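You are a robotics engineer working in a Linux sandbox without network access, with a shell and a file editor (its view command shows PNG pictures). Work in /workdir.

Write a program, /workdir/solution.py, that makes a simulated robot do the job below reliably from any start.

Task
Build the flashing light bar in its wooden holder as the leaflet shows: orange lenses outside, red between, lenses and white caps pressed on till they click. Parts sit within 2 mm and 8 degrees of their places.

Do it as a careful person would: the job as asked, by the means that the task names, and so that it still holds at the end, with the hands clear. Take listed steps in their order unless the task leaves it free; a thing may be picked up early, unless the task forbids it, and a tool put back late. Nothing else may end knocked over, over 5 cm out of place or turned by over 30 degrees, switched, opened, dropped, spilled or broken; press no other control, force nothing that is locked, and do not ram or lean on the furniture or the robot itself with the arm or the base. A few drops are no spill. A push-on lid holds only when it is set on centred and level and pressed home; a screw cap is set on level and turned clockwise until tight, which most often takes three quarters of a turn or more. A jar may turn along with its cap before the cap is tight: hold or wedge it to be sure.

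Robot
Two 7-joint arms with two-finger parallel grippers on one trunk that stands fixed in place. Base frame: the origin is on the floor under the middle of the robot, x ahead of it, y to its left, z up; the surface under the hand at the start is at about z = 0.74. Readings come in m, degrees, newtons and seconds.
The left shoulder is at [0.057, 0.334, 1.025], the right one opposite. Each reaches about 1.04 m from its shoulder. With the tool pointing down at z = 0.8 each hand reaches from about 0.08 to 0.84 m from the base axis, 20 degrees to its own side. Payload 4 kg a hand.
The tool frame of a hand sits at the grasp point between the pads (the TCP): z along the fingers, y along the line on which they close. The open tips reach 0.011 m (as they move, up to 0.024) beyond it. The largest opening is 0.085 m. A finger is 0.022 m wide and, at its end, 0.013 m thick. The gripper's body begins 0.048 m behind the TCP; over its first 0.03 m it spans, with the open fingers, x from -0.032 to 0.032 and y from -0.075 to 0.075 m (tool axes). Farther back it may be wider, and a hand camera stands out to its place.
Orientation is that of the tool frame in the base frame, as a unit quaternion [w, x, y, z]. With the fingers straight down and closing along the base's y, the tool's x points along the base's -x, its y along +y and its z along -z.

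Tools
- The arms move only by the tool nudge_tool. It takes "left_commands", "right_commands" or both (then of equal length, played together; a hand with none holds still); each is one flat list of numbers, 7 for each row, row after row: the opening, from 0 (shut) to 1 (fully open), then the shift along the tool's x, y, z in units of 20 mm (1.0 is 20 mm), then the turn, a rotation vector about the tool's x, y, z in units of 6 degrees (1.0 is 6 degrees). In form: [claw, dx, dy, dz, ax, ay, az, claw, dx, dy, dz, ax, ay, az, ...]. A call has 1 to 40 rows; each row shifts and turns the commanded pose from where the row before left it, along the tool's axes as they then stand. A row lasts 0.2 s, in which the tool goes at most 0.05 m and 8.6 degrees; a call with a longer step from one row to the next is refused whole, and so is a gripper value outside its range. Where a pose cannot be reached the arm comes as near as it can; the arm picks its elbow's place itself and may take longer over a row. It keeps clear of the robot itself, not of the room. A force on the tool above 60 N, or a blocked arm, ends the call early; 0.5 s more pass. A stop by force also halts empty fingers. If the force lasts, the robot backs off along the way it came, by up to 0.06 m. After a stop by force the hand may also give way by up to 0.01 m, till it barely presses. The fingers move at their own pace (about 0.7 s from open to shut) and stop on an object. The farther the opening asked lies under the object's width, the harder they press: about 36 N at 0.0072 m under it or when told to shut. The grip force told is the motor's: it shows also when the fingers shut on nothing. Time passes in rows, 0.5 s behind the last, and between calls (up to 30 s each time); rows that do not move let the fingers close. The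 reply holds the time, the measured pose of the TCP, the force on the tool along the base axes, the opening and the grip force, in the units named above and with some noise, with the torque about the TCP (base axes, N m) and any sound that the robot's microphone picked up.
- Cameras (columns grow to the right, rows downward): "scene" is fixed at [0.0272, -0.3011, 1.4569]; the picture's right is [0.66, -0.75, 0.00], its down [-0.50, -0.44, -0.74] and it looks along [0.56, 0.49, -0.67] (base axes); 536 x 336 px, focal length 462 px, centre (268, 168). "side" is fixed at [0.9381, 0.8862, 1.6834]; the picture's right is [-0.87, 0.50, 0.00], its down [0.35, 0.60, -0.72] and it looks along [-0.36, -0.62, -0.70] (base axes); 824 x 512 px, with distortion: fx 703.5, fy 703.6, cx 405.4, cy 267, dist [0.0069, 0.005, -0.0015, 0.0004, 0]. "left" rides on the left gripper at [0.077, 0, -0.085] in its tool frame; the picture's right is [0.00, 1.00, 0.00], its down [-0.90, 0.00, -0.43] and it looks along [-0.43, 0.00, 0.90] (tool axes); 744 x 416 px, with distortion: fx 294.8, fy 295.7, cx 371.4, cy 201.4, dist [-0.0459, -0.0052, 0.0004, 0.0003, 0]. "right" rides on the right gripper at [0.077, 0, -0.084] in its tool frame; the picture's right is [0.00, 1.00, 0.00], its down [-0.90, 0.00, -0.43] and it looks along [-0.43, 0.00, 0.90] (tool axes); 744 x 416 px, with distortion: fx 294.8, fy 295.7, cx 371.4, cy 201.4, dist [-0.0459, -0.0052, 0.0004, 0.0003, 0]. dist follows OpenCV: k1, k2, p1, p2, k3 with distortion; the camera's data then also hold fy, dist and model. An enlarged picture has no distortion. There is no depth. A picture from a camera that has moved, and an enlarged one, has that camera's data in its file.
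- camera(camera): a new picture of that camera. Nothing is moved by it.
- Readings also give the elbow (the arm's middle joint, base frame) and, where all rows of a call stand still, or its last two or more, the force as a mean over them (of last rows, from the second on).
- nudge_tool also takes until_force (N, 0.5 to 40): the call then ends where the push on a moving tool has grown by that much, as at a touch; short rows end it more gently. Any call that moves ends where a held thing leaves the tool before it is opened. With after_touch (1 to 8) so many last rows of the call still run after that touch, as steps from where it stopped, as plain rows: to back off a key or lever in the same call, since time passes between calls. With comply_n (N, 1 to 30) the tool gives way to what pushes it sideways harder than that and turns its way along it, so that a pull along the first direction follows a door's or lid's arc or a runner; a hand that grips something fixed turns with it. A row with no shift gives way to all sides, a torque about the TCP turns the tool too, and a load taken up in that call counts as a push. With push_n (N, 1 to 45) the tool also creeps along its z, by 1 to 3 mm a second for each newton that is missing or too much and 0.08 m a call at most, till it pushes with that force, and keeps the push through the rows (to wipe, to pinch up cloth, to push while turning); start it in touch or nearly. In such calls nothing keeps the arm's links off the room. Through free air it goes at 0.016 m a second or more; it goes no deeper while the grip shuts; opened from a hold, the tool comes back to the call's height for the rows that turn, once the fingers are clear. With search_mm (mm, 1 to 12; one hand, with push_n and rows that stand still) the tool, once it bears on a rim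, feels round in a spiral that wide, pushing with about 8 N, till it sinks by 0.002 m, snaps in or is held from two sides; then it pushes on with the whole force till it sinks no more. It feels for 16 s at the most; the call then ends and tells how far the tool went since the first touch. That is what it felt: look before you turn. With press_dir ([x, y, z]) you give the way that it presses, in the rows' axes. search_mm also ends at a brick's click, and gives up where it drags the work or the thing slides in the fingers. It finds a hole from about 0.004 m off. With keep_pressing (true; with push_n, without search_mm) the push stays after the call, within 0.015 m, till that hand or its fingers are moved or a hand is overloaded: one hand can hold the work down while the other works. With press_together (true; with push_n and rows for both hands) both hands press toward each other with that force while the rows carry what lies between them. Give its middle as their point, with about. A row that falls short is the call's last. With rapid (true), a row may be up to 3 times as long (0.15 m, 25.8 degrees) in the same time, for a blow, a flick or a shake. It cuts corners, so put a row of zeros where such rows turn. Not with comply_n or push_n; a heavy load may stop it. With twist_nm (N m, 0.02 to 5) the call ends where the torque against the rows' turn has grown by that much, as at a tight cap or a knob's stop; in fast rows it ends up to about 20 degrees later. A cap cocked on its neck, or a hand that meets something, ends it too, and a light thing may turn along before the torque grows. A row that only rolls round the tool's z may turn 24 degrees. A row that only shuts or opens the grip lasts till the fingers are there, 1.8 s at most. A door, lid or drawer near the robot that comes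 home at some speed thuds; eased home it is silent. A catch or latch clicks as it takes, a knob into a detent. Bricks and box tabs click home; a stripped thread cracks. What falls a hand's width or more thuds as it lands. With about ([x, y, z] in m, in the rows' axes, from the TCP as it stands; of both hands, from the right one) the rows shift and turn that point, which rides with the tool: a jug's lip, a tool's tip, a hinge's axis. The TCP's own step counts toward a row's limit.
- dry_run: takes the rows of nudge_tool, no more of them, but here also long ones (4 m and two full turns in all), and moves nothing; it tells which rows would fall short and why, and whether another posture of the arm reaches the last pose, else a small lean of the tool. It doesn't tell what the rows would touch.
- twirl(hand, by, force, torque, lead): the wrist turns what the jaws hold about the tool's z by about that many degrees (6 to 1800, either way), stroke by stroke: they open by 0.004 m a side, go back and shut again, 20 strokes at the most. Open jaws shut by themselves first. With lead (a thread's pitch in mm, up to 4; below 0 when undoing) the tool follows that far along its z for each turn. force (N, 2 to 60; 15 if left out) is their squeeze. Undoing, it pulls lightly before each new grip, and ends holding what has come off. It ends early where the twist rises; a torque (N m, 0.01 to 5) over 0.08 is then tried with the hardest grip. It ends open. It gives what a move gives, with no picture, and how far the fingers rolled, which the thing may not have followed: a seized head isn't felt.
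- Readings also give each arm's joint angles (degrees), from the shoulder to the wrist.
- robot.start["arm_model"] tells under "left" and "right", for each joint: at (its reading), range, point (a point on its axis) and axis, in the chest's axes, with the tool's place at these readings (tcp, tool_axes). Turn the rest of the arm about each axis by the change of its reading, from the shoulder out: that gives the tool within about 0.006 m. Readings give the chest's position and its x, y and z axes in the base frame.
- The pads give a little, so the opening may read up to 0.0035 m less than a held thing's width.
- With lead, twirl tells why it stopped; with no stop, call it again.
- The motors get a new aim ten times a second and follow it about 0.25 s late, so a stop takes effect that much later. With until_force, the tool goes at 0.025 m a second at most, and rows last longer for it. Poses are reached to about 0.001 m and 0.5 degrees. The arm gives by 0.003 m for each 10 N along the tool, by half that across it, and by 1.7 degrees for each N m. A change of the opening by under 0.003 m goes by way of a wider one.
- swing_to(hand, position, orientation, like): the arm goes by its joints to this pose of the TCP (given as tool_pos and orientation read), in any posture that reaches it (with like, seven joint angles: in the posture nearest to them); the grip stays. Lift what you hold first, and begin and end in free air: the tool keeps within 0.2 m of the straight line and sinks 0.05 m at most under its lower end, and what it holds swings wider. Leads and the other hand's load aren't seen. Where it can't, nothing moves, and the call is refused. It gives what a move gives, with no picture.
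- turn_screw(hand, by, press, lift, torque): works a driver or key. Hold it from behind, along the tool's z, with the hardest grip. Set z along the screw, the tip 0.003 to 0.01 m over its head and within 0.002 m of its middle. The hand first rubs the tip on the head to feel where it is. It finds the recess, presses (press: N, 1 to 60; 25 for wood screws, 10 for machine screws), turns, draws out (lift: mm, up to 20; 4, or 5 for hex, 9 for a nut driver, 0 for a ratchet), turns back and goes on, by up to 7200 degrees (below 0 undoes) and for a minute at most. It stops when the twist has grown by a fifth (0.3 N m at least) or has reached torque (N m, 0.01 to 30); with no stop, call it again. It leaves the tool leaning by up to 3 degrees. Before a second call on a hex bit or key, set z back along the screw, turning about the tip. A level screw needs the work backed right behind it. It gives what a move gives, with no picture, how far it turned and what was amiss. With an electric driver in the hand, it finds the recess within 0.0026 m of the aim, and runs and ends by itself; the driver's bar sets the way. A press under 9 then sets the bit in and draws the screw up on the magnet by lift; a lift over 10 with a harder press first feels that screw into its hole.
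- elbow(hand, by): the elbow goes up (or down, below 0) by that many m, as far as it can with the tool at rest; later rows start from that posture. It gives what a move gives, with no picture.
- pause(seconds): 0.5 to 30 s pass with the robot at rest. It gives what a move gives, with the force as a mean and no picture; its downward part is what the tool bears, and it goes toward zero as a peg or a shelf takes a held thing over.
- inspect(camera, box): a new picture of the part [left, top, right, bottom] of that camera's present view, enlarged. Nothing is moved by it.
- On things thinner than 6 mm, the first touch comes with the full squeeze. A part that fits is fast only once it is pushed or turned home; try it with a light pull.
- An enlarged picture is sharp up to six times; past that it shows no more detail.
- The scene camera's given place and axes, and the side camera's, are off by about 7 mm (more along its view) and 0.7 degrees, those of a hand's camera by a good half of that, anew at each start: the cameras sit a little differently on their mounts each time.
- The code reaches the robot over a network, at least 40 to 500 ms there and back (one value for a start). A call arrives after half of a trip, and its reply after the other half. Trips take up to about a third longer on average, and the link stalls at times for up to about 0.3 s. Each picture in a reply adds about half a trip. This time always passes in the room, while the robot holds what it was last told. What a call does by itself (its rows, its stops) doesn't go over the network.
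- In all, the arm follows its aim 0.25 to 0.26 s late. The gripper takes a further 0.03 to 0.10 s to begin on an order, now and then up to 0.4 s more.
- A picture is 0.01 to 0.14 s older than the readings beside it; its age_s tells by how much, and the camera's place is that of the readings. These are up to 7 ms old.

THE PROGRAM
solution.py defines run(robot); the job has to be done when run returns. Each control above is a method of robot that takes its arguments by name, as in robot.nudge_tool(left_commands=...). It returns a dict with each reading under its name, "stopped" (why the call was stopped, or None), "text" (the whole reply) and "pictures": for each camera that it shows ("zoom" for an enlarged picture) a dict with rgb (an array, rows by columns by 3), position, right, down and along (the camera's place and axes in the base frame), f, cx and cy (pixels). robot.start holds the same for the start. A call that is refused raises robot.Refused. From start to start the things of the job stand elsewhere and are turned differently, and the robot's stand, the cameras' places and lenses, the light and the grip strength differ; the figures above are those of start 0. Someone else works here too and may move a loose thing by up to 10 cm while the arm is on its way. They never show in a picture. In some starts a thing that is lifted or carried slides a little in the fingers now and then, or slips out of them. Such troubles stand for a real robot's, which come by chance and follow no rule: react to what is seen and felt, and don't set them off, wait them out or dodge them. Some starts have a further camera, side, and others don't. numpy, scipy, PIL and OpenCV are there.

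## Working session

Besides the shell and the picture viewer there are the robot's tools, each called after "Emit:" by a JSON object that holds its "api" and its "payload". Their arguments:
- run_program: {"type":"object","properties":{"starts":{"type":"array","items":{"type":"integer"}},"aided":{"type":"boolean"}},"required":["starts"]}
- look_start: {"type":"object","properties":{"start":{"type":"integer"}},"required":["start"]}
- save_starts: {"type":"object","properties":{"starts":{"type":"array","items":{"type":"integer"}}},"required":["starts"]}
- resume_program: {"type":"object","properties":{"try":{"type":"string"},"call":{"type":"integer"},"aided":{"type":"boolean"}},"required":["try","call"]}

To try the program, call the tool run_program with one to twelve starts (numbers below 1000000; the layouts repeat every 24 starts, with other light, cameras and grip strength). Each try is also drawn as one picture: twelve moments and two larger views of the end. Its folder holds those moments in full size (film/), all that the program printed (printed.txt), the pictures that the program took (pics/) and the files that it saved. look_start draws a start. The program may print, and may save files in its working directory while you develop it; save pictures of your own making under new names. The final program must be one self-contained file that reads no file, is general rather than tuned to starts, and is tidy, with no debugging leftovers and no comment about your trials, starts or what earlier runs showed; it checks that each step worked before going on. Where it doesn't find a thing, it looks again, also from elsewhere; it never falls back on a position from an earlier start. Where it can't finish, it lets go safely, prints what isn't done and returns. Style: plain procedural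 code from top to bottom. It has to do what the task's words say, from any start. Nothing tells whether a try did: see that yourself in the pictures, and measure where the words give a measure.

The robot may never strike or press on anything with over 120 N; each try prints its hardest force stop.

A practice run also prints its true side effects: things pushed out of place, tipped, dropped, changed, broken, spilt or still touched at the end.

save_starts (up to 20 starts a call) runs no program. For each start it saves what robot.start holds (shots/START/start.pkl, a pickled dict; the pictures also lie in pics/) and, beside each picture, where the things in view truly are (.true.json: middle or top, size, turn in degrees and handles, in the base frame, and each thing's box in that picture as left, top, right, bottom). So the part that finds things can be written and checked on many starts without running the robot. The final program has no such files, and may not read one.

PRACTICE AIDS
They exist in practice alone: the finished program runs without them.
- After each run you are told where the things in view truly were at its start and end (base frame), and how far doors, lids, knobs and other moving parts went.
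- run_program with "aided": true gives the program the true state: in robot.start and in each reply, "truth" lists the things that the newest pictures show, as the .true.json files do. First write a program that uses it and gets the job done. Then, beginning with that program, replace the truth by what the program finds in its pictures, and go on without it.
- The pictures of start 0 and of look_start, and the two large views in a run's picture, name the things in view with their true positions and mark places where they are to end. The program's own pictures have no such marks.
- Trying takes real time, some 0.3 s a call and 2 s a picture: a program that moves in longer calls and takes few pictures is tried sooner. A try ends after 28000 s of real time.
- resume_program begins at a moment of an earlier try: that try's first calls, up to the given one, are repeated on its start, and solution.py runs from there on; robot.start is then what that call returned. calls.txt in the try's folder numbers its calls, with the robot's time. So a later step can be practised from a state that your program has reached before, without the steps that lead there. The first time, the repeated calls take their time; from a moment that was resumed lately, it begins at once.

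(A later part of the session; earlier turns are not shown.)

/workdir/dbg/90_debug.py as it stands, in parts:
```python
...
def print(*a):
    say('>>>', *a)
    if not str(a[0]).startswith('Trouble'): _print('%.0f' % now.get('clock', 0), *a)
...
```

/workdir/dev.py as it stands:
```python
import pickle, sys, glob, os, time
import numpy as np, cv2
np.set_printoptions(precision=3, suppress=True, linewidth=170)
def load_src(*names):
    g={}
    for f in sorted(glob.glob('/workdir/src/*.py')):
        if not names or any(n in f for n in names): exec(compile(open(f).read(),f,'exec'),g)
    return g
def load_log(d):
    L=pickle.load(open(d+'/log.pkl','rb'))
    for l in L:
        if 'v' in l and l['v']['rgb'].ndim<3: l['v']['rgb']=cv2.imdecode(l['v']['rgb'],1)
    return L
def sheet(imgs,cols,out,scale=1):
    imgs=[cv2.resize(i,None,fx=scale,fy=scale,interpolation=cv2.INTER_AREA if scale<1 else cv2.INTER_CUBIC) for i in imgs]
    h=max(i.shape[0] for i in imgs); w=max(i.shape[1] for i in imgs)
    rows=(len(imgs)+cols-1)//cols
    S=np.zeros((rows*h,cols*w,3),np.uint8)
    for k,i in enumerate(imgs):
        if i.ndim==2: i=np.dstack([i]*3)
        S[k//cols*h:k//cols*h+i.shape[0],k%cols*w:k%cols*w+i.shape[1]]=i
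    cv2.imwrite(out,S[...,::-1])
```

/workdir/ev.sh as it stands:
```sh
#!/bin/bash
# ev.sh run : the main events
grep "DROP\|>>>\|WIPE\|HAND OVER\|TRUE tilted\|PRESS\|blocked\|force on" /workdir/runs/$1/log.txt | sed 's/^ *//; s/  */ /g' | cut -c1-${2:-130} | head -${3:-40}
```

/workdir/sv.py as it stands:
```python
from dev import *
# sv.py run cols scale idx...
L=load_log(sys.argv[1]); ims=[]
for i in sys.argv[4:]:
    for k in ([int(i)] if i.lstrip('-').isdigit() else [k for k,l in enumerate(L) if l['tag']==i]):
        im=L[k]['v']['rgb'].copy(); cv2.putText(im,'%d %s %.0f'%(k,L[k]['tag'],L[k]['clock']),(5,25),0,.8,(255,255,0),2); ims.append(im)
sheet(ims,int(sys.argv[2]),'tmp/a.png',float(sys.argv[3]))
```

Emit:
{"api": "run_program", "payload": {"starts": [97,74,76,79,80,82,83], "aided": true}}

```text
start 97: the program ran to its end; ended at 119 s after 42 calls; force stops 0; side effects: none; picture: runs/028_start97/film.png
truly, at the start (base frame, m): flasher unit middle [0.539, 0.255, 0.743], turned 26.0 degrees; flasher unit middle [0.851, 0.136, 0.743], turned -32.0 degrees; flasher unit middle [0.523, 0.209, 0.743], turned 5.0 degrees; flasher unit middle [0.52, -0.007, 0.743], turned 136.0 degrees; black front cover middle [0.826, -0.095, 0.748], turned -82.0 degrees; white post cap middle [0.738, 0.08, 0.747], turned -61.0 degrees; white post cap middle [0.757, 0.12, 0.747], turned -129.0 degrees; orange lens middle [0.558, -0.186, 0.75], turned -96.0 degrees; red lens middle [0.573, -0.122, 0.75], turned 62.0 degrees; red lens middle [0.705, -0.209, 0.75], turned -86.0 degrees; orange lens middle [0.551, -0.266, 0.75], turned -79.0 degrees; red signal lamp middle [0.54, 0.31, 0.752], turned -89.0 degrees; teal round cell middle [0.6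, 0.295, 0.751], turned -90.0 degrees; green signal lamp middle [0.54, 0.36, 0.752], turned -85.0 degrees; teal round cell middle [0.65, 0.295, 0.751], turned -90.0 degrees; blue relay middle [0.547, 0.412, 0.758], turned -95.0 degrees
truly, at the end (base frame, m): flasher unit middle [0.539, 0.255, 0.743], turned 26.0 degrees; flasher unit middle [0.851, 0.136, 0.743], turned -32.0 degrees; flasher unit middle [0.523, 0.209, 0.743], turned 5.0 degrees; flasher unit middle [0.52, -0.007, 0.743], turned 136.0 degrees; black front cover middle [0.826, -0.095, 0.748], turned -82.0 degrees; white post cap middle [0.738, 0.08, 0.747], turned -61.0 degrees; white post cap middle [0.757, 0.12, 0.747], turned -129.0 degrees; orange lens middle [0.558, -0.186, 0.75], turned -96.0 degrees; red lens middle [0.573, -0.122, 0.75], turned 62.0 degrees; red lens middle [0.705, -0.209, 0.75], turned -86.0 degrees; orange lens middle [0.551, -0.266, 0.75], turned -79.0 degrees; grey back plate middle [0.675, -0.045, 0.763], turned -90.0 degrees; blue relay middle [0.547, 0.412, 0.758], turned -95.0 degrees; green signal lamp middle [0.54, 0.36, 0.752], turned -85.0 degrees; yellow fuse carrier middle [0.547, 0.46, 0.752], turned -86.0 degrees; brown probe block middle [0.547, 0.505, 0.752], turned -92.0 degrees
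114 Not done: flasher, flasher, flasher, flasher, cover, cap, cap, orange lens, red lens, red lens, orange lens
118 verdict [('flasher', -72), ('flasher', -24), ('flasher', 24), ('flasher', 72), ('cover', 0), ('cap', -104), ('cap', 104), ('orange lens', -72), ('red lens', -24), ('red lens', 24), ('orange lens', 72)]

start 74: the program ran to its end; ended at 1572 s after 622 calls; force stops 0; side effects: none; picture: runs/028_start74/film.png
truly, at the start (base frame, m): flasher unit middle [0.518, 0.27, 0.755], turned 34.0 degrees; flasher unit middle [0.681, 0.263, 0.743], turned -14.0 degrees; flasher unit middle [0.765, 0.257, 0.743], turned 37.0 degrees; flasher unit middle [0.589, 0.365, 0.743], turned -176.0 degrees; black front cover middle [0.749, 0.082, 0.748], turned 82.0 degrees; white post cap middle [0.588, 0.325, 0.747], turned -56.0 degrees; white post cap middle [0.63, 0.268, 0.747], turned -79.0 degrees; orange lens middle [0.515, -0.041, 0.75], turned -75.0 degrees; red lens middle [0.505, 0.038, 0.75], turned 67.0 degrees; red lens middle [0.696, -0.079, 0.75], turned 133.0 degrees; orange lens middle [0.484, -0.111, 0.75], turned -64.0 degrees; red signal lamp middle [0.49, 0.46, 0.752], turned -89.0 degrees; teal round cell middle [0.551, 0.445, 0.751], turned -90.0 degrees; green signal lamp middle [0.49, 0.51, 0.752], turned -85.0 degrees; teal round cell middle [0.6, 0.445, 0.751], turned -90.0 degrees; blue relay middle [0.497, 0.562, 0.758], turned -95.0 degrees
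truly, at the end (base frame, m): flasher unit middle [0.625, 0.085, 0.759], turned -24.0 degrees; flasher unit middle [0.626, 0.177, 0.757], turned -90.0 degrees; flasher unit middle [0.765, 0.257, 0.743], turned 37.0 degrees; flasher unit middle [0.626, 0.129, 0.757], turned -90.0 degrees; black front cover middle [0.749, 0.082, 0.748], turned 82.0 degrees; white post cap middle [0.588, 0.325, 0.747], turned -56.0 degrees; white post cap middle [0.63, 0.268, 0.747], turned -79.0 degrees; orange lens middle [0.515, -0.041, 0.75], turned -75.0 degrees; red lens middle [0.505, 0.038, 0.75], turned 67.0 degrees; red lens middle [0.696, -0.079, 0.75], turned 133.0 degrees; orange lens middle [0.484, -0.111, 0.75], turned -64.0 degrees; grey back plate middle [0.626, 0.105, 0.763], turned -90.0 degrees; yellow t-shirt middle [0.579, -0.325, 0.778]; spacer sleeve middle [0.68, 0.408, 0.756], turned -90.0 degrees; leaflet middle [0.914, 0.142, 0.873], turned -93.0 degrees; teal round cell middle [0.6, 0.445, 0.751], turned -90.0 degrees
1568 Not done: flasher, flasher, cover, cap, cap, orange lens, red lens, red lens, orange lens
1572 verdict [('flasher', 24), ('flasher', 72), ('cover', 0), ('cap', -104), ('cap', 104), ('orange lens', -72), ('red lens', -24), ('red lens', 24), ('orange lens', 72)]

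start 76: the program ran to its end; ended at 818 s after 319 calls; force stops 0; side effects: none; picture: runs/028_start76/film.png
truly, at the start (base frame, m): flasher unit middle [0.74, 0.177, 0.743], turned 24.0 degrees; flasher unit middle [0.586, 0.251, 0.743], turned 156.0 degrees; flasher unit middle [0.539, 0.142, 0.746], turned 64.0 degrees; flasher unit middle [0.661, 0.269, 0.743], turned -129.0 degrees; black front cover middle [0.74, 0.023, 0.748], turned -85.0 degrees; white post cap middle [0.581, 0.301, 0.747], turned -81.0 degrees; white post cap middle [0.759, 0.315, 0.747], turned 55.0 degrees; orange lens middle [0.528, -0.032, 0.75], turned -114.0 degrees; red lens middle [0.529, 0.057, 0.75], turned -78.0 degrees; red lens middle [0.61, -0.097, 0.75], turned -91.0 degrees; orange lens middle [0.49, -0.11, 0.75], turned -95.0 degrees; red signal lamp middle [0.49, 0.46, 0.752], turned -89.0 degrees; teal round cell middle [0.551, 0.445, 0.751], turned -90.0 degrees; yellow t-shirt middle [0.579, -0.325, 0.778]; teal round cell middle [0.6, 0.445, 0.751], turned -90.0 degrees; green signal lamp middle [0.49, 0.51, 0.752], turned -85.0 degrees
truly, at the end (base frame, m): flasher unit middle [0.625, 0.177, 0.757], turned -90.0 degrees; flasher unit middle [0.626, 0.08, 0.757], turned -90.0 degrees; flasher unit middle [0.625, 0.032, 0.757], turned -90.0 degrees; flasher unit middle [0.625, 0.128, 0.757], turned -90.0 degrees; black front cover middle [0.625, 0.105, 0.762], turned -90.0 degrees; white post cap middle [0.625, 0.207, 0.777], turned -80.0 degrees; white post cap middle [0.625, 0.001, 0.777], turned 55.0 degrees; orange lens middle [0.626, 0.177, 0.774], turned -112.0 degrees; red lens middle [0.626, 0.129, 0.774], turned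 -81.0 degrees; red lens middle [0.625, 0.081, 0.774], turned -95.0 degrees; orange lens middle [0.625, 0.033, 0.774], turned -129.0 degrees; grey back plate middle [0.625, 0.104, 0.763], turned -90.0 degrees; yellow t-shirt middle [0.579, -0.325, 0.778]; leaflet middle [0.901, 0.136, 0.873], turned -88.0 degrees; spacer sleeve middle [0.68, 0.408, 0.756], turned -90.0 degrees; teal round cell middle [0.6, 0.445, 0.751], turned -90.0 degrees
814 The light bar is built.
818 verdict GOOD

start 79: the program ran to its end; ended at 696 s after 285 calls; force stops 0; side effects: none; picture: runs/028_start79/film.png
truly, at the start (base frame, m): flasher unit middle [0.606, 0.361, 0.743], turned -37.0 degrees; flasher unit middle [0.602, 0.013, 0.743], turned -69.0 degrees; flasher unit middle [0.506, 0.269, 0.743], turned 158.0 degrees; flasher unit middle [0.631, 0.311, 0.743], turned 14.0 degrees; black front cover middle [0.771, 0.075, 0.748], turned 81.0 degrees; white post cap middle [0.774, 0.292, 0.747], turned -67.0 degrees; white post cap middle [0.774, 0.224, 0.747], turned -105.0 degrees; orange lens middle [0.535, -0.024, 0.75], turned -89.0 degrees; red lens middle [0.553, 0.072, 0.75], turned -101.0 degrees; red lens middle [0.659, -0.111, 0.75], turned -115.0 degrees; orange lens middle [0.582, -0.088, 0.75], turned -114.0 degrees; red signal lamp middle [0.54, 0.46, 0.752], turned -89.0 degrees; teal round cell middle [0.6, 0.445, 0.751], turned -90.0 degrees; green signal lamp middle [0.54, 0.51, 0.752], turned -85.0 degrees; teal round cell middle [0.65, 0.445, 0.751], turned -90.0 degrees; blue relay middle [0.547, 0.562, 0.758], turned -95.0 degrees
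truly, at the end (base frame, m): flasher unit middle [0.675, 0.178, 0.757], turned -90.0 degrees; flasher unit middle [0.676, 0.129, 0.757], turned -90.0 degrees; flasher unit middle [0.676, 0.033, 0.757], turned -90.0 degrees; flasher unit middle [0.675, 0.082, 0.757], turned -90.0 degrees; black front cover middle [0.676, 0.105, 0.762], turned 90.0 degrees; white post cap middle [0.676, 0.208, 0.777], turned -67.0 degrees; white post cap middle [0.676, 0.002, 0.777], turned -105.0 degrees; orange lens middle [0.676, 0.177, 0.774], turned -154.0 degrees; red lens middle [0.676, 0.129, 0.774], turned -158.0 degrees; red lens middle [0.676, 0.081, 0.774], turned -119.0 degrees; orange lens middle [0.676, 0.033, 0.774], turned -112.0 degrees; grey back plate middle [0.676, 0.105, 0.763], turned -90.0 degrees; yellow t-shirt middle [0.629, -0.325, 0.778]; spacer sleeve middle [0.73, 0.408, 0.756], turned -90.0 degrees; leaflet middle [0.98, 0.174, 0.873], turned -84.0 degrees; teal round cell middle [0.65, 0.445, 0.751], turned -90.0 degrees
691 The light bar is built.
695 verdict GOOD

start 80: the program ran to its end; ended at 586 s after 273 calls; force stops 0; side effects: none; picture: runs/028_start80/film.png
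truly, at the start (base frame, m): flasher unit middle [0.505, 0.128, 0.753], turned -8.0 degrees; flasher unit middle [0.651, 0.166, 0.743], turned 95.0 degrees; flasher unit middle [0.455, 0.025, 0.743], turned -19.0 degrees; flasher unit middle [0.73, 0.127, 0.743], turned -178.0 degrees; black front cover middle [0.75, -0.091, 0.748], turned -110.0 degrees; white post cap middle [0.75, 0.083, 0.747], turned -122.0 degrees; white post cap middle [0.587, 0.141, 0.747], turned -60.0 degrees; orange lens middle [0.483, -0.181, 0.75], turned -94.0 degrees; red lens middle [0.541, -0.097, 0.75], turned -30.0 degrees; red lens middle [0.628, -0.252, 0.75], turned 121.0 degrees; orange lens middle [0.512, -0.26, 0.75], turned -102.0 degrees; red signal lamp middle [0.49, 0.31, 0.752], turned -89.0 degrees; teal round cell middle [0.55, 0.295, 0.751], turned -90.0 degrees; teal round cell middle [0.6, 0.295, 0.751], turned -90.0 degrees; green signal lamp middle [0.49, 0.36, 0.752], turned -85.0 degrees; blue relay middle [0.497, 0.412, 0.758], turned -95.0 degrees
truly, at the end (base frame, m): flasher unit middle [0.626, -0.116, 0.757], turned -90.0 degrees; flasher unit middle [0.625, -0.021, 0.757], turned -90.0 degrees; flasher unit middle [0.625, -0.068, 0.757], turned -90.0 degrees; flasher unit middle [0.626, 0.027, 0.757], turned -90.0 degrees; black front cover middle [0.626, -0.044, 0.762], turned -90.0 degrees; white post cap middle [0.626, -0.148, 0.777], turned -107.0 degrees; white post cap middle [0.626, 0.058, 0.777], turned -61.0 degrees; orange lens middle [0.626, 0.028, 0.774], turned -37.0 degrees; red lens middle [0.626, -0.068, 0.774], turned -31.0 degrees; red lens middle [0.626, -0.02, 0.774], turned 123.0 degrees; orange lens middle [0.626, -0.116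, 0.774], turned -105.0 degrees; grey back plate middle [0.626, -0.045, 0.763], turned -90.0 degrees; blue relay middle [0.497, 0.412, 0.758], turned -95.0 degrees; yellow fuse carrier middle [0.497, 0.46, 0.752], turned -86.0 degrees; green signal lamp middle [0.49, 0.36, 0.752], turned -85.0 degrees; brown probe block middle [0.497, 0.505, 0.752], turned -92.0 degrees
582 The light bar is built.
586 verdict GOOD

start 82: the program ran to its end; ended at 844 s after 386 calls; force stops 0; side effects: none; picture: runs/028_start82/film.png
truly, at the start (base frame, m): flasher unit middle [0.406, 0.093, 0.743], turned 118.0 degrees; flasher unit middle [0.514, 0.301, 0.743], turned 26.0 degrees; flasher unit middle [0.443, 0.349, 0.743], turned -14.0 degrees; flasher unit middle [0.645, 0.219, 0.743], turned -117.0 degrees; black front cover middle [0.649, -0.074, 0.748], turned 93.0 degrees; white post cap middle [0.597, 0.234, 0.747], turned 133.0 degrees; white post cap middle [0.525, 0.285, 0.747], turned -59.0 degrees; orange lens middle [0.489, -0.088, 0.75], turned -89.0 degrees; red lens middle [0.47, -0.029, 0.75], turned -94.0 degrees; red lens middle [0.568, -0.15, 0.75], turned -135.0 degrees; orange lens middle [0.453, -0.162, 0.75], turned -74.0 degrees; yellow t-shirt middle [0.529, -0.375, 0.778]; grey back plate middle [0.575, 0.055, 0.763], turned -90.0 degrees; red signal lamp middle [0.44, 0.41, 0.752], turned -89.0 degrees; teal round cell middle [0.5, 0.395, 0.751], turned -90.0 degrees; grey basket middle [0.62, -0.38, 0.77], turned -90.0 degrees
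truly, at the end (base frame, m): flasher unit middle [0.575, -0.017, 0.757], turned -90.0 degrees; flasher unit middle [0.575, 0.031, 0.757], turned -90.0 degrees; flasher unit middle [0.575, 0.127, 0.757], turned -91.0 degrees; flasher unit middle [0.576, 0.079, 0.757], turned -90.0 degrees; black front cover middle [0.576, 0.055, 0.762], turned 90.0 degrees; white post cap middle [0.575, -0.048, 0.777], turned 69.0 degrees; white post cap middle [0.576, 0.158, 0.777], turned -59.0 degrees; orange lens middle [0.576, 0.127, 0.774], turned -88.0 degrees; red lens middle [0.576, 0.031, 0.774], turned -94.0 degrees; red lens middle [0.576, 0.079, 0.774], turned -138.0 degrees; orange lens middle [0.576, -0.017, 0.774], turned -71.0 degrees; grey back plate middle [0.576, 0.055, 0.763], turned -90.0 degrees; yellow t-shirt middle [0.529, -0.375, 0.778]; grey basket middle [0.62, -0.38, 0.77], turned -90.0 degrees; spacer sleeve middle [0.63, 0.358, 0.756], turned -90.0 degrees; teal round cell middle [0.55, 0.395, 0.751], turned -90.0 degrees
840 The light bar is built.
844 verdict GOOD

start 83: the program ran to its end; ended at 1444 s after 612 calls; force stops 0; side effects: none; picture: runs/028_start83/film.png
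truly, at the start (base frame, m): flasher unit middle [0.586, 0.259, 0.743], turned 163.0 degrees; flasher unit middle [0.505, 0.27, 0.743], turned 140.0 degrees; flasher unit middle [0.741, 0.072, 0.743], turned -167.0 degrees; flasher unit middle [0.581, 0.34, 0.743], turned 55.0 degrees; black front cover middle [0.669, 0.12, 0.748], turned -93.0 degrees; white post cap middle [0.565, 0.295, 0.747], turned -90.0 degrees; white post cap middle [0.727, 0.194, 0.747], turned -102.0 degrees; orange lens middle [0.446, -0.027, 0.75], turned -105.0 degrees; red lens middle [0.477, 0.057, 0.75], turned -70.0 degrees; red lens middle [0.619, -0.101, 0.75], turned -95.0 degrees; orange lens middle [0.549, -0.096, 0.75], turned -126.0 degrees; teal round cell middle [0.501, 0.445, 0.751], turned -90.0 degrees; teal round cell middle [0.55, 0.445, 0.751], turned -90.0 degrees; spacer sleeve middle [0.63, 0.408, 0.756], turned -90.0 degrees; red signal lamp middle [0.44, 0.46, 0.752], turned -89.0 degrees; spacer sleeve middle [0.63, 0.455, 0.756], turned -90.0 degrees
truly, at the end (base frame, m): flasher unit middle [0.574, 0.082, 0.757], turned -90.0 degrees; flasher unit middle [0.575, 0.13, 0.757], turned -90.0 degrees; flasher unit middle [0.574, 0.033, 0.757], turned -90.0 degrees; flasher unit middle [0.574, 0.178, 0.757], turned -90.0 degrees; black front cover middle [0.672, 0.09, 0.748], turned -90.0 degrees; white post cap middle [0.565, 0.295, 0.747], turned -90.0 degrees; white post cap middle [0.727, 0.194, 0.747], turned -102.0 degrees; orange lens middle [0.446, -0.027, 0.75], turned -105.0 degrees; red lens middle [0.477, 0.057, 0.75], turned -70.0 degrees; red lens middle [0.619, -0.101, 0.75], turned -95.0 degrees; orange lens middle [0.549, -0.096, 0.75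], turned -126.0 degrees; grey back plate middle [0.575, 0.105, 0.763], turned -90.0 degrees; yellow t-shirt middle [0.529, -0.325, 0.778]; spacer sleeve middle [0.63, 0.408, 0.756], turned -90.0 degrees; grey basket middle [0.62, -0.33, 0.77], turned -90.0 degrees; teal round cell middle [0.55, 0.445, 0.751], turned -90.0 degrees
1440 Not done: cover, cap, cap, orange lens, red lens, red lens, orange lens
1443 verdict [('cover', 0), ('cap', -104), ('cap', 104), ('orange lens', -72), ('red lens', -24), ('red lens', 24), ('orange lens', 72)]
```

```bash
cd /workdir; cut -c1-160 runs/028_start97/log.txt | tail -22 | grep -v "look #"; for s in 74 76 79 80 82 83; do echo == $s; ./ev.sh 028_start$s 100 60 | grep -v "slipped\|verdict\|built" | awk '{k=$2 $3 $4 $5 $6; if (c[k]++<3) print}'; done
```

```text
  32.1 calibrate [-0.1 -2.7 5.5](-0.3 -0.3 0.2) [674.1 -76.8 740.7] -90.40 score 0.71 t 0.8
  32.1 calibrate [-0.3 -1.1 5.9](0.0 -0.3 -0.1) [674.9 -77.0 740.7] -90.12 score 0.71 t 0.7
  73.6 calibrate [1.8 1.7 6.3](0.1 -0.0 -0.1) [675.1 -78.2 740.6] -90.00 score 0.69 t 0.9
  73.6 calibrate [3.1 1.4 6.4](0.0 -0.0 -0.3) [674.9 -78.1 740.6] -89.89 score 0.69 t 0.8
 103.7 calibrate [1.8 1.6 6.8](0.1 0.1 -0.2) [675.2 -77.9 740.1] -89.88 score 0.69 t 1.0
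 103.7 calibrate [3.0 2.3 6.6](0.5 0.0 -0.3) [675.1 -78.6 740.1] -89.81 score 0.69 t 0.8
 103.7 >>> Trouble: the left camera could not be calibrated
 113.6 >>> Not done: flasher, flasher, flasher, flasher, cover, cap, cap, orange lens, red lens, red lens, orange lens
 117.7 >>> verdict [('flasher', -72), ('flasher', -24), ('flasher', 24), ('flasher', 72), ('cover', 0), ('cap', -104), ('cap', 104), ('orange lens', -72), ('red
== 74
210.5 DROP flasher [82.5 155.6 56.0]
262.2 >>> Trouble: the left arm fell short of a pose
266.4 WIPE flasher [-8.4 -20.8 13.4] left yaw 105 [5.5 -6.5 0.0]
293.9 WIPE flasher [-7.3 -22.3 16.1] left yaw 90 [6.6 -5.5 0.0]
306.9 WIPE flasher [-6.5 -21.1 14.3] left yaw 105 [3.2 -8.0 0.0]
320.6 WIPE flasher [-6.0 -21.7 14.7] left yaw 105 [3.6 -7.9 0.0]
332.0 WIPE flasher [-5.6 -21.0 14.1] left yaw 105 [3.3 -8.0 0.0]
344.2 WIPE flasher [-5.7 -21.3 14.7] left yaw 105 [4.9 -7.3 0.0]
356.6 WIPE flasher [-4.8 -20.8 14.6] left yaw 105 [4.6 -7.6 0.0]
369.5 WIPE flasher [-4.7 -20.9 14.4] left yaw 105 [3.9 -7.9 0.0]
382.6 WIPE flasher [-5.0 -21.8 13.8] left yaw 105 [5.7 -6.2 0.0]
395.2 WIPE flasher [-4.1 -22.2 14.6] left yaw 105 [7.3 -4.0 0.0]
408.5 WIPE flasher [-2.5 -21.7 14.6] left yaw 105 [1.8 -8.5 0.0]
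421.4 WIPE flasher [-2.7 -22.1 14.6] left yaw 105 [6.1 -5.9 0.0]
434.7 WIPE flasher [-1.9 -22.7 14.8] right yaw -45 [8.2 0.0 0.0]
456.3 WIPE flasher [-1.0 -23.2 13.7] left yaw 270 [-4.3 6.8 0.0]
479.8 WIPE flasher [-4.3 -20.3 14.8] left yaw 105 [2.3 -8.8 0.0]
499.8 WIPE flasher [-4.3 -17.6 14.8] left yaw 270 [3.0 -9.2 0.0]
518.6 WIPE flasher [-3.5 -19.4 15.5] left yaw 105 [1.3 -9.6 0.0]
538.3 WIPE flasher [-4.5 -19.2 14.8] left yaw 105 [2.9 -9.0 0.0]
551.3 WIPE flasher [-5.2 -19.7 14.7] left yaw 105 [2.0 -9.1 0.0]
563.9 WIPE flasher [-4.9 -19.7 14.7] left yaw 105 [2.9 -8.8 0.0]
576.6 WIPE flasher [-4.7 -20.7 14.8] left yaw 105 [3.4 -8.1 0.0]
589.2 WIPE flasher [-4.4 -21.6 14.5] left yaw 105 [3.7 -7.9 0.0]
602.5 WIPE flasher [-3.5 -22.0 14.8] left yaw 105 [3.6 -7.8 0.0]
615.0 WIPE flasher [-3.5 -22.4 14.8] right yaw -45 [8.2 -0.7 0.0]
637.2 >>> Trouble: the flasher is not where it was seen
649.0 WIPE flasher [0.0 -22.9 11.8] left yaw 90 [0.0 8.1 0.0]
675.1 WIPE flasher [-2.6 -14.5 14.1] left yaw 270 [1.8 -9.6 0.0]
693.0 >>> Trouble: the flasher is not where it was seen
706.7 WIPE flasher [0.3 -20.8 11.9] left yaw 90 [-0.3 8.1 0.0]
731.5 WIPE flasher [-2.4 -14.5 14.1] left yaw 270 [1.7 -9.7 0.0]
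749.4 >>> Trouble: the flasher is not where it was seen
763.5 WIPE flasher [-0.2 -18.4 13.2] left yaw 270 [-0.4 -9.1 0.0]
808.9 WIPE flasher [-0.2 -18.7 12.5] left yaw 270 [-0.2 -8.8 0.0]
840.8 WIPE flasher [-1.7 -20.9 14.3] left yaw 105 [3.2 -7.9 0.0]
858.7 WIPE flasher [-1.6 -17.4 15.0] left yaw 270 [0.2 -9.7 0.0]
890.9 WIPE flasher [-1.0 -19.1 13.4] left yaw 90 [1.7 -8.7 0.0]
916.9 WIPE flasher [-2.1 -17.4 15.5] left yaw 270 [0.2 -9.8 0.0]
935.3 WIPE flasher [-1.9 -20.2 14.9] left yaw 105 [1.0 -9.2 0.0]
956.6 WIPE flasher [-2.4 -17.3 14.8] left yaw 270 [2.3 -9.4 0.0]
974.9 WIPE flasher [0.2 -19.5 15.5] left yaw 90 [-0.7 -9.5 0.0]
992.9 WIPE flasher [-0.1 -18.8 14.9] left yaw 90 [-0.7 -9.4 0.0]
1005.5 WIPE flasher [-0.2 -18.9 15.1] left yaw 90 [-1.0 -9.5 0.0]
1017.6 WIPE flasher [0.2 -19.4 15.4] left yaw 90 [-1.1 -9.5 0.0]
1030.1 WIPE flasher [-0.4 -18.9 14.9] left yaw 90 [0.8 -9.4 0.0]
1042.2 WIPE flasher [-1.3 -19.9 14.8] left yaw 90 [1.3 -9.1 0.0]
1054.7 WIPE flasher [-0.8 -20.6 15.3] left yaw 90 [0.6 -8.9 0.0]
1067.1 WIPE flasher [-1.3 -21.2 15.5] left yaw 90 [1.5 -8.9 0.0]
1079.6 WIPE flasher [-0.3 -19.3 15.0] left yaw 90 [0.1 -9.3 0.0]
1091.9 WIPE flasher [-0.7 -20.3 15.3] left yaw 90 [-0.4 -9.2 0.0]
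1104.2 WIPE flasher [-1.0 -19.6 14.7] left yaw 90 [0.2 -9.3 0.0]
1116.3 WIPE flasher [-0.1 -19.6 15.0] left yaw 90 [-0.5 -9.3 0.0]
1128.7 WIPE flasher [-1.2 -19.8 14.2] left yaw 90 [0.7 -9.0 0.0]
1141.4 WIPE flasher [-1.0 -20.7 14.4] left yaw 90 [2.3 -8.4 0.0]
1153.5 WIPE flasher [-1.6 -21.7 15.3] left yaw 105 [3.1 -8.0 0.0]
== 76
138.3 >>> Trouble: the flasher sits askew in the fingers
204.5 DROP flasher [83.8 148.7 53.6]
272.3 DROP flasher [10.8 23.4 70.2]
317.2 >>> Trouble: the fingers did not close on the flasher as they should
390.8 WIPE flasher [60.4 52.8 0.0] left yaw 30 [24.7 4.0 -0.0]
411.9 >>> Trouble: the flasher is not where it was seen
433.9 DROP flasher [-1.1 -23.8 56.4]
476.0 DROP flasher [90.5 77.4 44.2]
627.5 DROP cap [-0.8 -103.4 77.0]
== 79
285.2 DROP cover [-1.1 -1.2 78.9]
504.1 DROP red lens [1.4 23.9 69.8]
== 80
0.0 TRUE tilted flasher unit [0.505, 0.128, 0.753] -8.0 41
307.9 DROP cover [25.6 -11.7 81.7]
== 82
310.9 DROP flasher [45.7 102.4 56.1]
396.4 >>> Trouble: the fingers met something on the way to the flasher
405.9 >>> Trouble: the fingers met something on the way to the flasher
450.5 DROP flasher [53.1 21.8 56.4]
552.9 PRESS DOWN
593.4 >>> Trouble: the cap is not where it was seen
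618.7 >>> Trouble: the cap is not where it was seen
632.3 TRUE tilted white post cap [0.651, 0.046, 0.749] -50.0 135
632.3 DROP cap [41.8 6.4 75.3]
633.1 TRUE tilted white post cap [0.656, 0.057, 0.749] -89.0 135
662.4 TRUE tilted white post cap [0.656, 0.057, 0.768] -89.0 135
== 83
152.3 TRUE tilted flasher unit [0.628, 0.173, 0.743] -96.0 180
152.3 DROP flasher [9.3 91.0 71.0]
278.5 DROP flasher [-3.2 24.4 55.3]
438.4 TRUE tilted flasher unit [0.627, 0.173, 0.762] -97.0 179
449.3 TRUE tilted flasher unit [0.672, 0.292, 0.771] -6.0 128
451.2 TRUE tilted flasher unit [0.674, 0.29, 0.752] -6.0 127
452.2 TRUE tilted flasher unit [0.674, 0.285, 0.743] -5.0 180
467.6 TRUE tilted flasher unit [0.673, 0.283, 0.763] -7.0 177
467.6 HAND OVER
474.1 TRUE tilted flasher unit [0.502, -0.019, 1.059] -127.0 91
566.2 DROP cover [0.7 -3.1 79.2]
632.9 DROP cover [-1.8 0.1 77.5]
814.2 TRUE tilted black front cover [0.679, 0.096, 0.748] -90.0 180
814.2 DROP cover [110.5 -19.1 75.3]
841.9 >>> Trouble: the fingers did not close on the cover as they should
864.8 >>> Trouble: the fingers did not close on the cover as they should
890.0 >>> Trouble: the fingers did not close on the cover as they should
962.5 TRUE tilted black front cover [0.678, 0.097, 0.767] -90.0 180
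966.9 TRUE tilted black front cover [0.674, 0.098, 0.767] -90.0 180
1439.6 >>> Not done: cover, cap, cap, orange lens, red lens, red lens, orange lens
```

```bash
cd /workdir && grep -h "calibrate" runs/02[1567]*/log.txt runs/028*/log.txt | grep -o "score [0-9.]*" | sort | uniq -c | tr '\n' ' '; python - <<'E'
from dev import *
L=load_log('runs/028_start97')
print([(i,l['tag'][:6],round(l['clock'])) for i,l in enumerate(L)][:7])
E
python sv.py runs/028_start97 3 0.5 0 1 2 3 4 5; ls runs/028_start97 runs/028_start97/pics | head -20
```

```text
      4 score 0.69       2 score 0.71       3 score 0.84       1 score 0.85       4 score 0.86       3 score 0.87       5 score 0.88      13 score 0.89      16 score 0.90      24 score 0.91      21 score 0.92      12 score 0.93      10 score 0.94 [(0, 'learn_', 13), (1, 'learn_', 18), (2, 'learn_', 23), (3, 'learn_', 28), (4, 'learn_', 32), (5, 'survey', 38), (6, 'survey', 41)]
runs/028_start97:
calls.txt
film
film.png
log.pkl
log.txt
pics
printed.txt
solution.py
work.pkl

runs/028_start97/pics:
000_left.json
000_left.png
000_right.json
000_right.png
000_scene.json
000_scene.png
000_side.json
000_side.png
```

View /workdir/tmp/a.png

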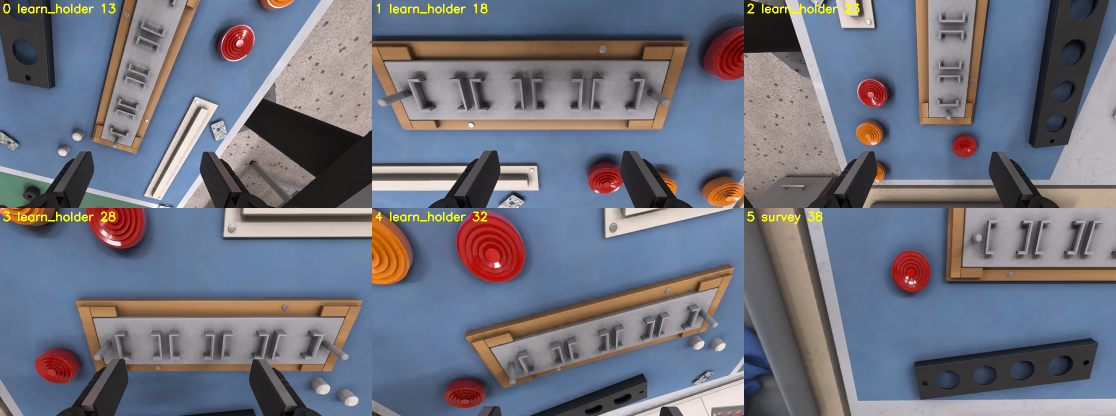

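```bash
cd /workdir; cat mk.sh; wc -l src/*.py dbg/*.py
```

```text
#!/bin/bash
cd /workdir
if [ "$1" = final ]; then cat src/*.py > solution.py; else cat src/*.py dbg/90_debug.py $@ > solution.py; fi
python -c "import ast;ast.parse(open('solution.py').read())" && wc -l solution.py
  303 src/10_base.py
  145 src/20_outline.py
  256 src/30_finding.py
  198 src/40_stock.py
  221 src/50_planning.py
  351 src/60_assembly.py
   85 dbg/90_debug.py
   33 dbg/x1.py
   41 dbg/x2.py
   47 dbg/x3.py
   38 dbg/x4.py
   15 dbg/x5.py
 1733 total
```

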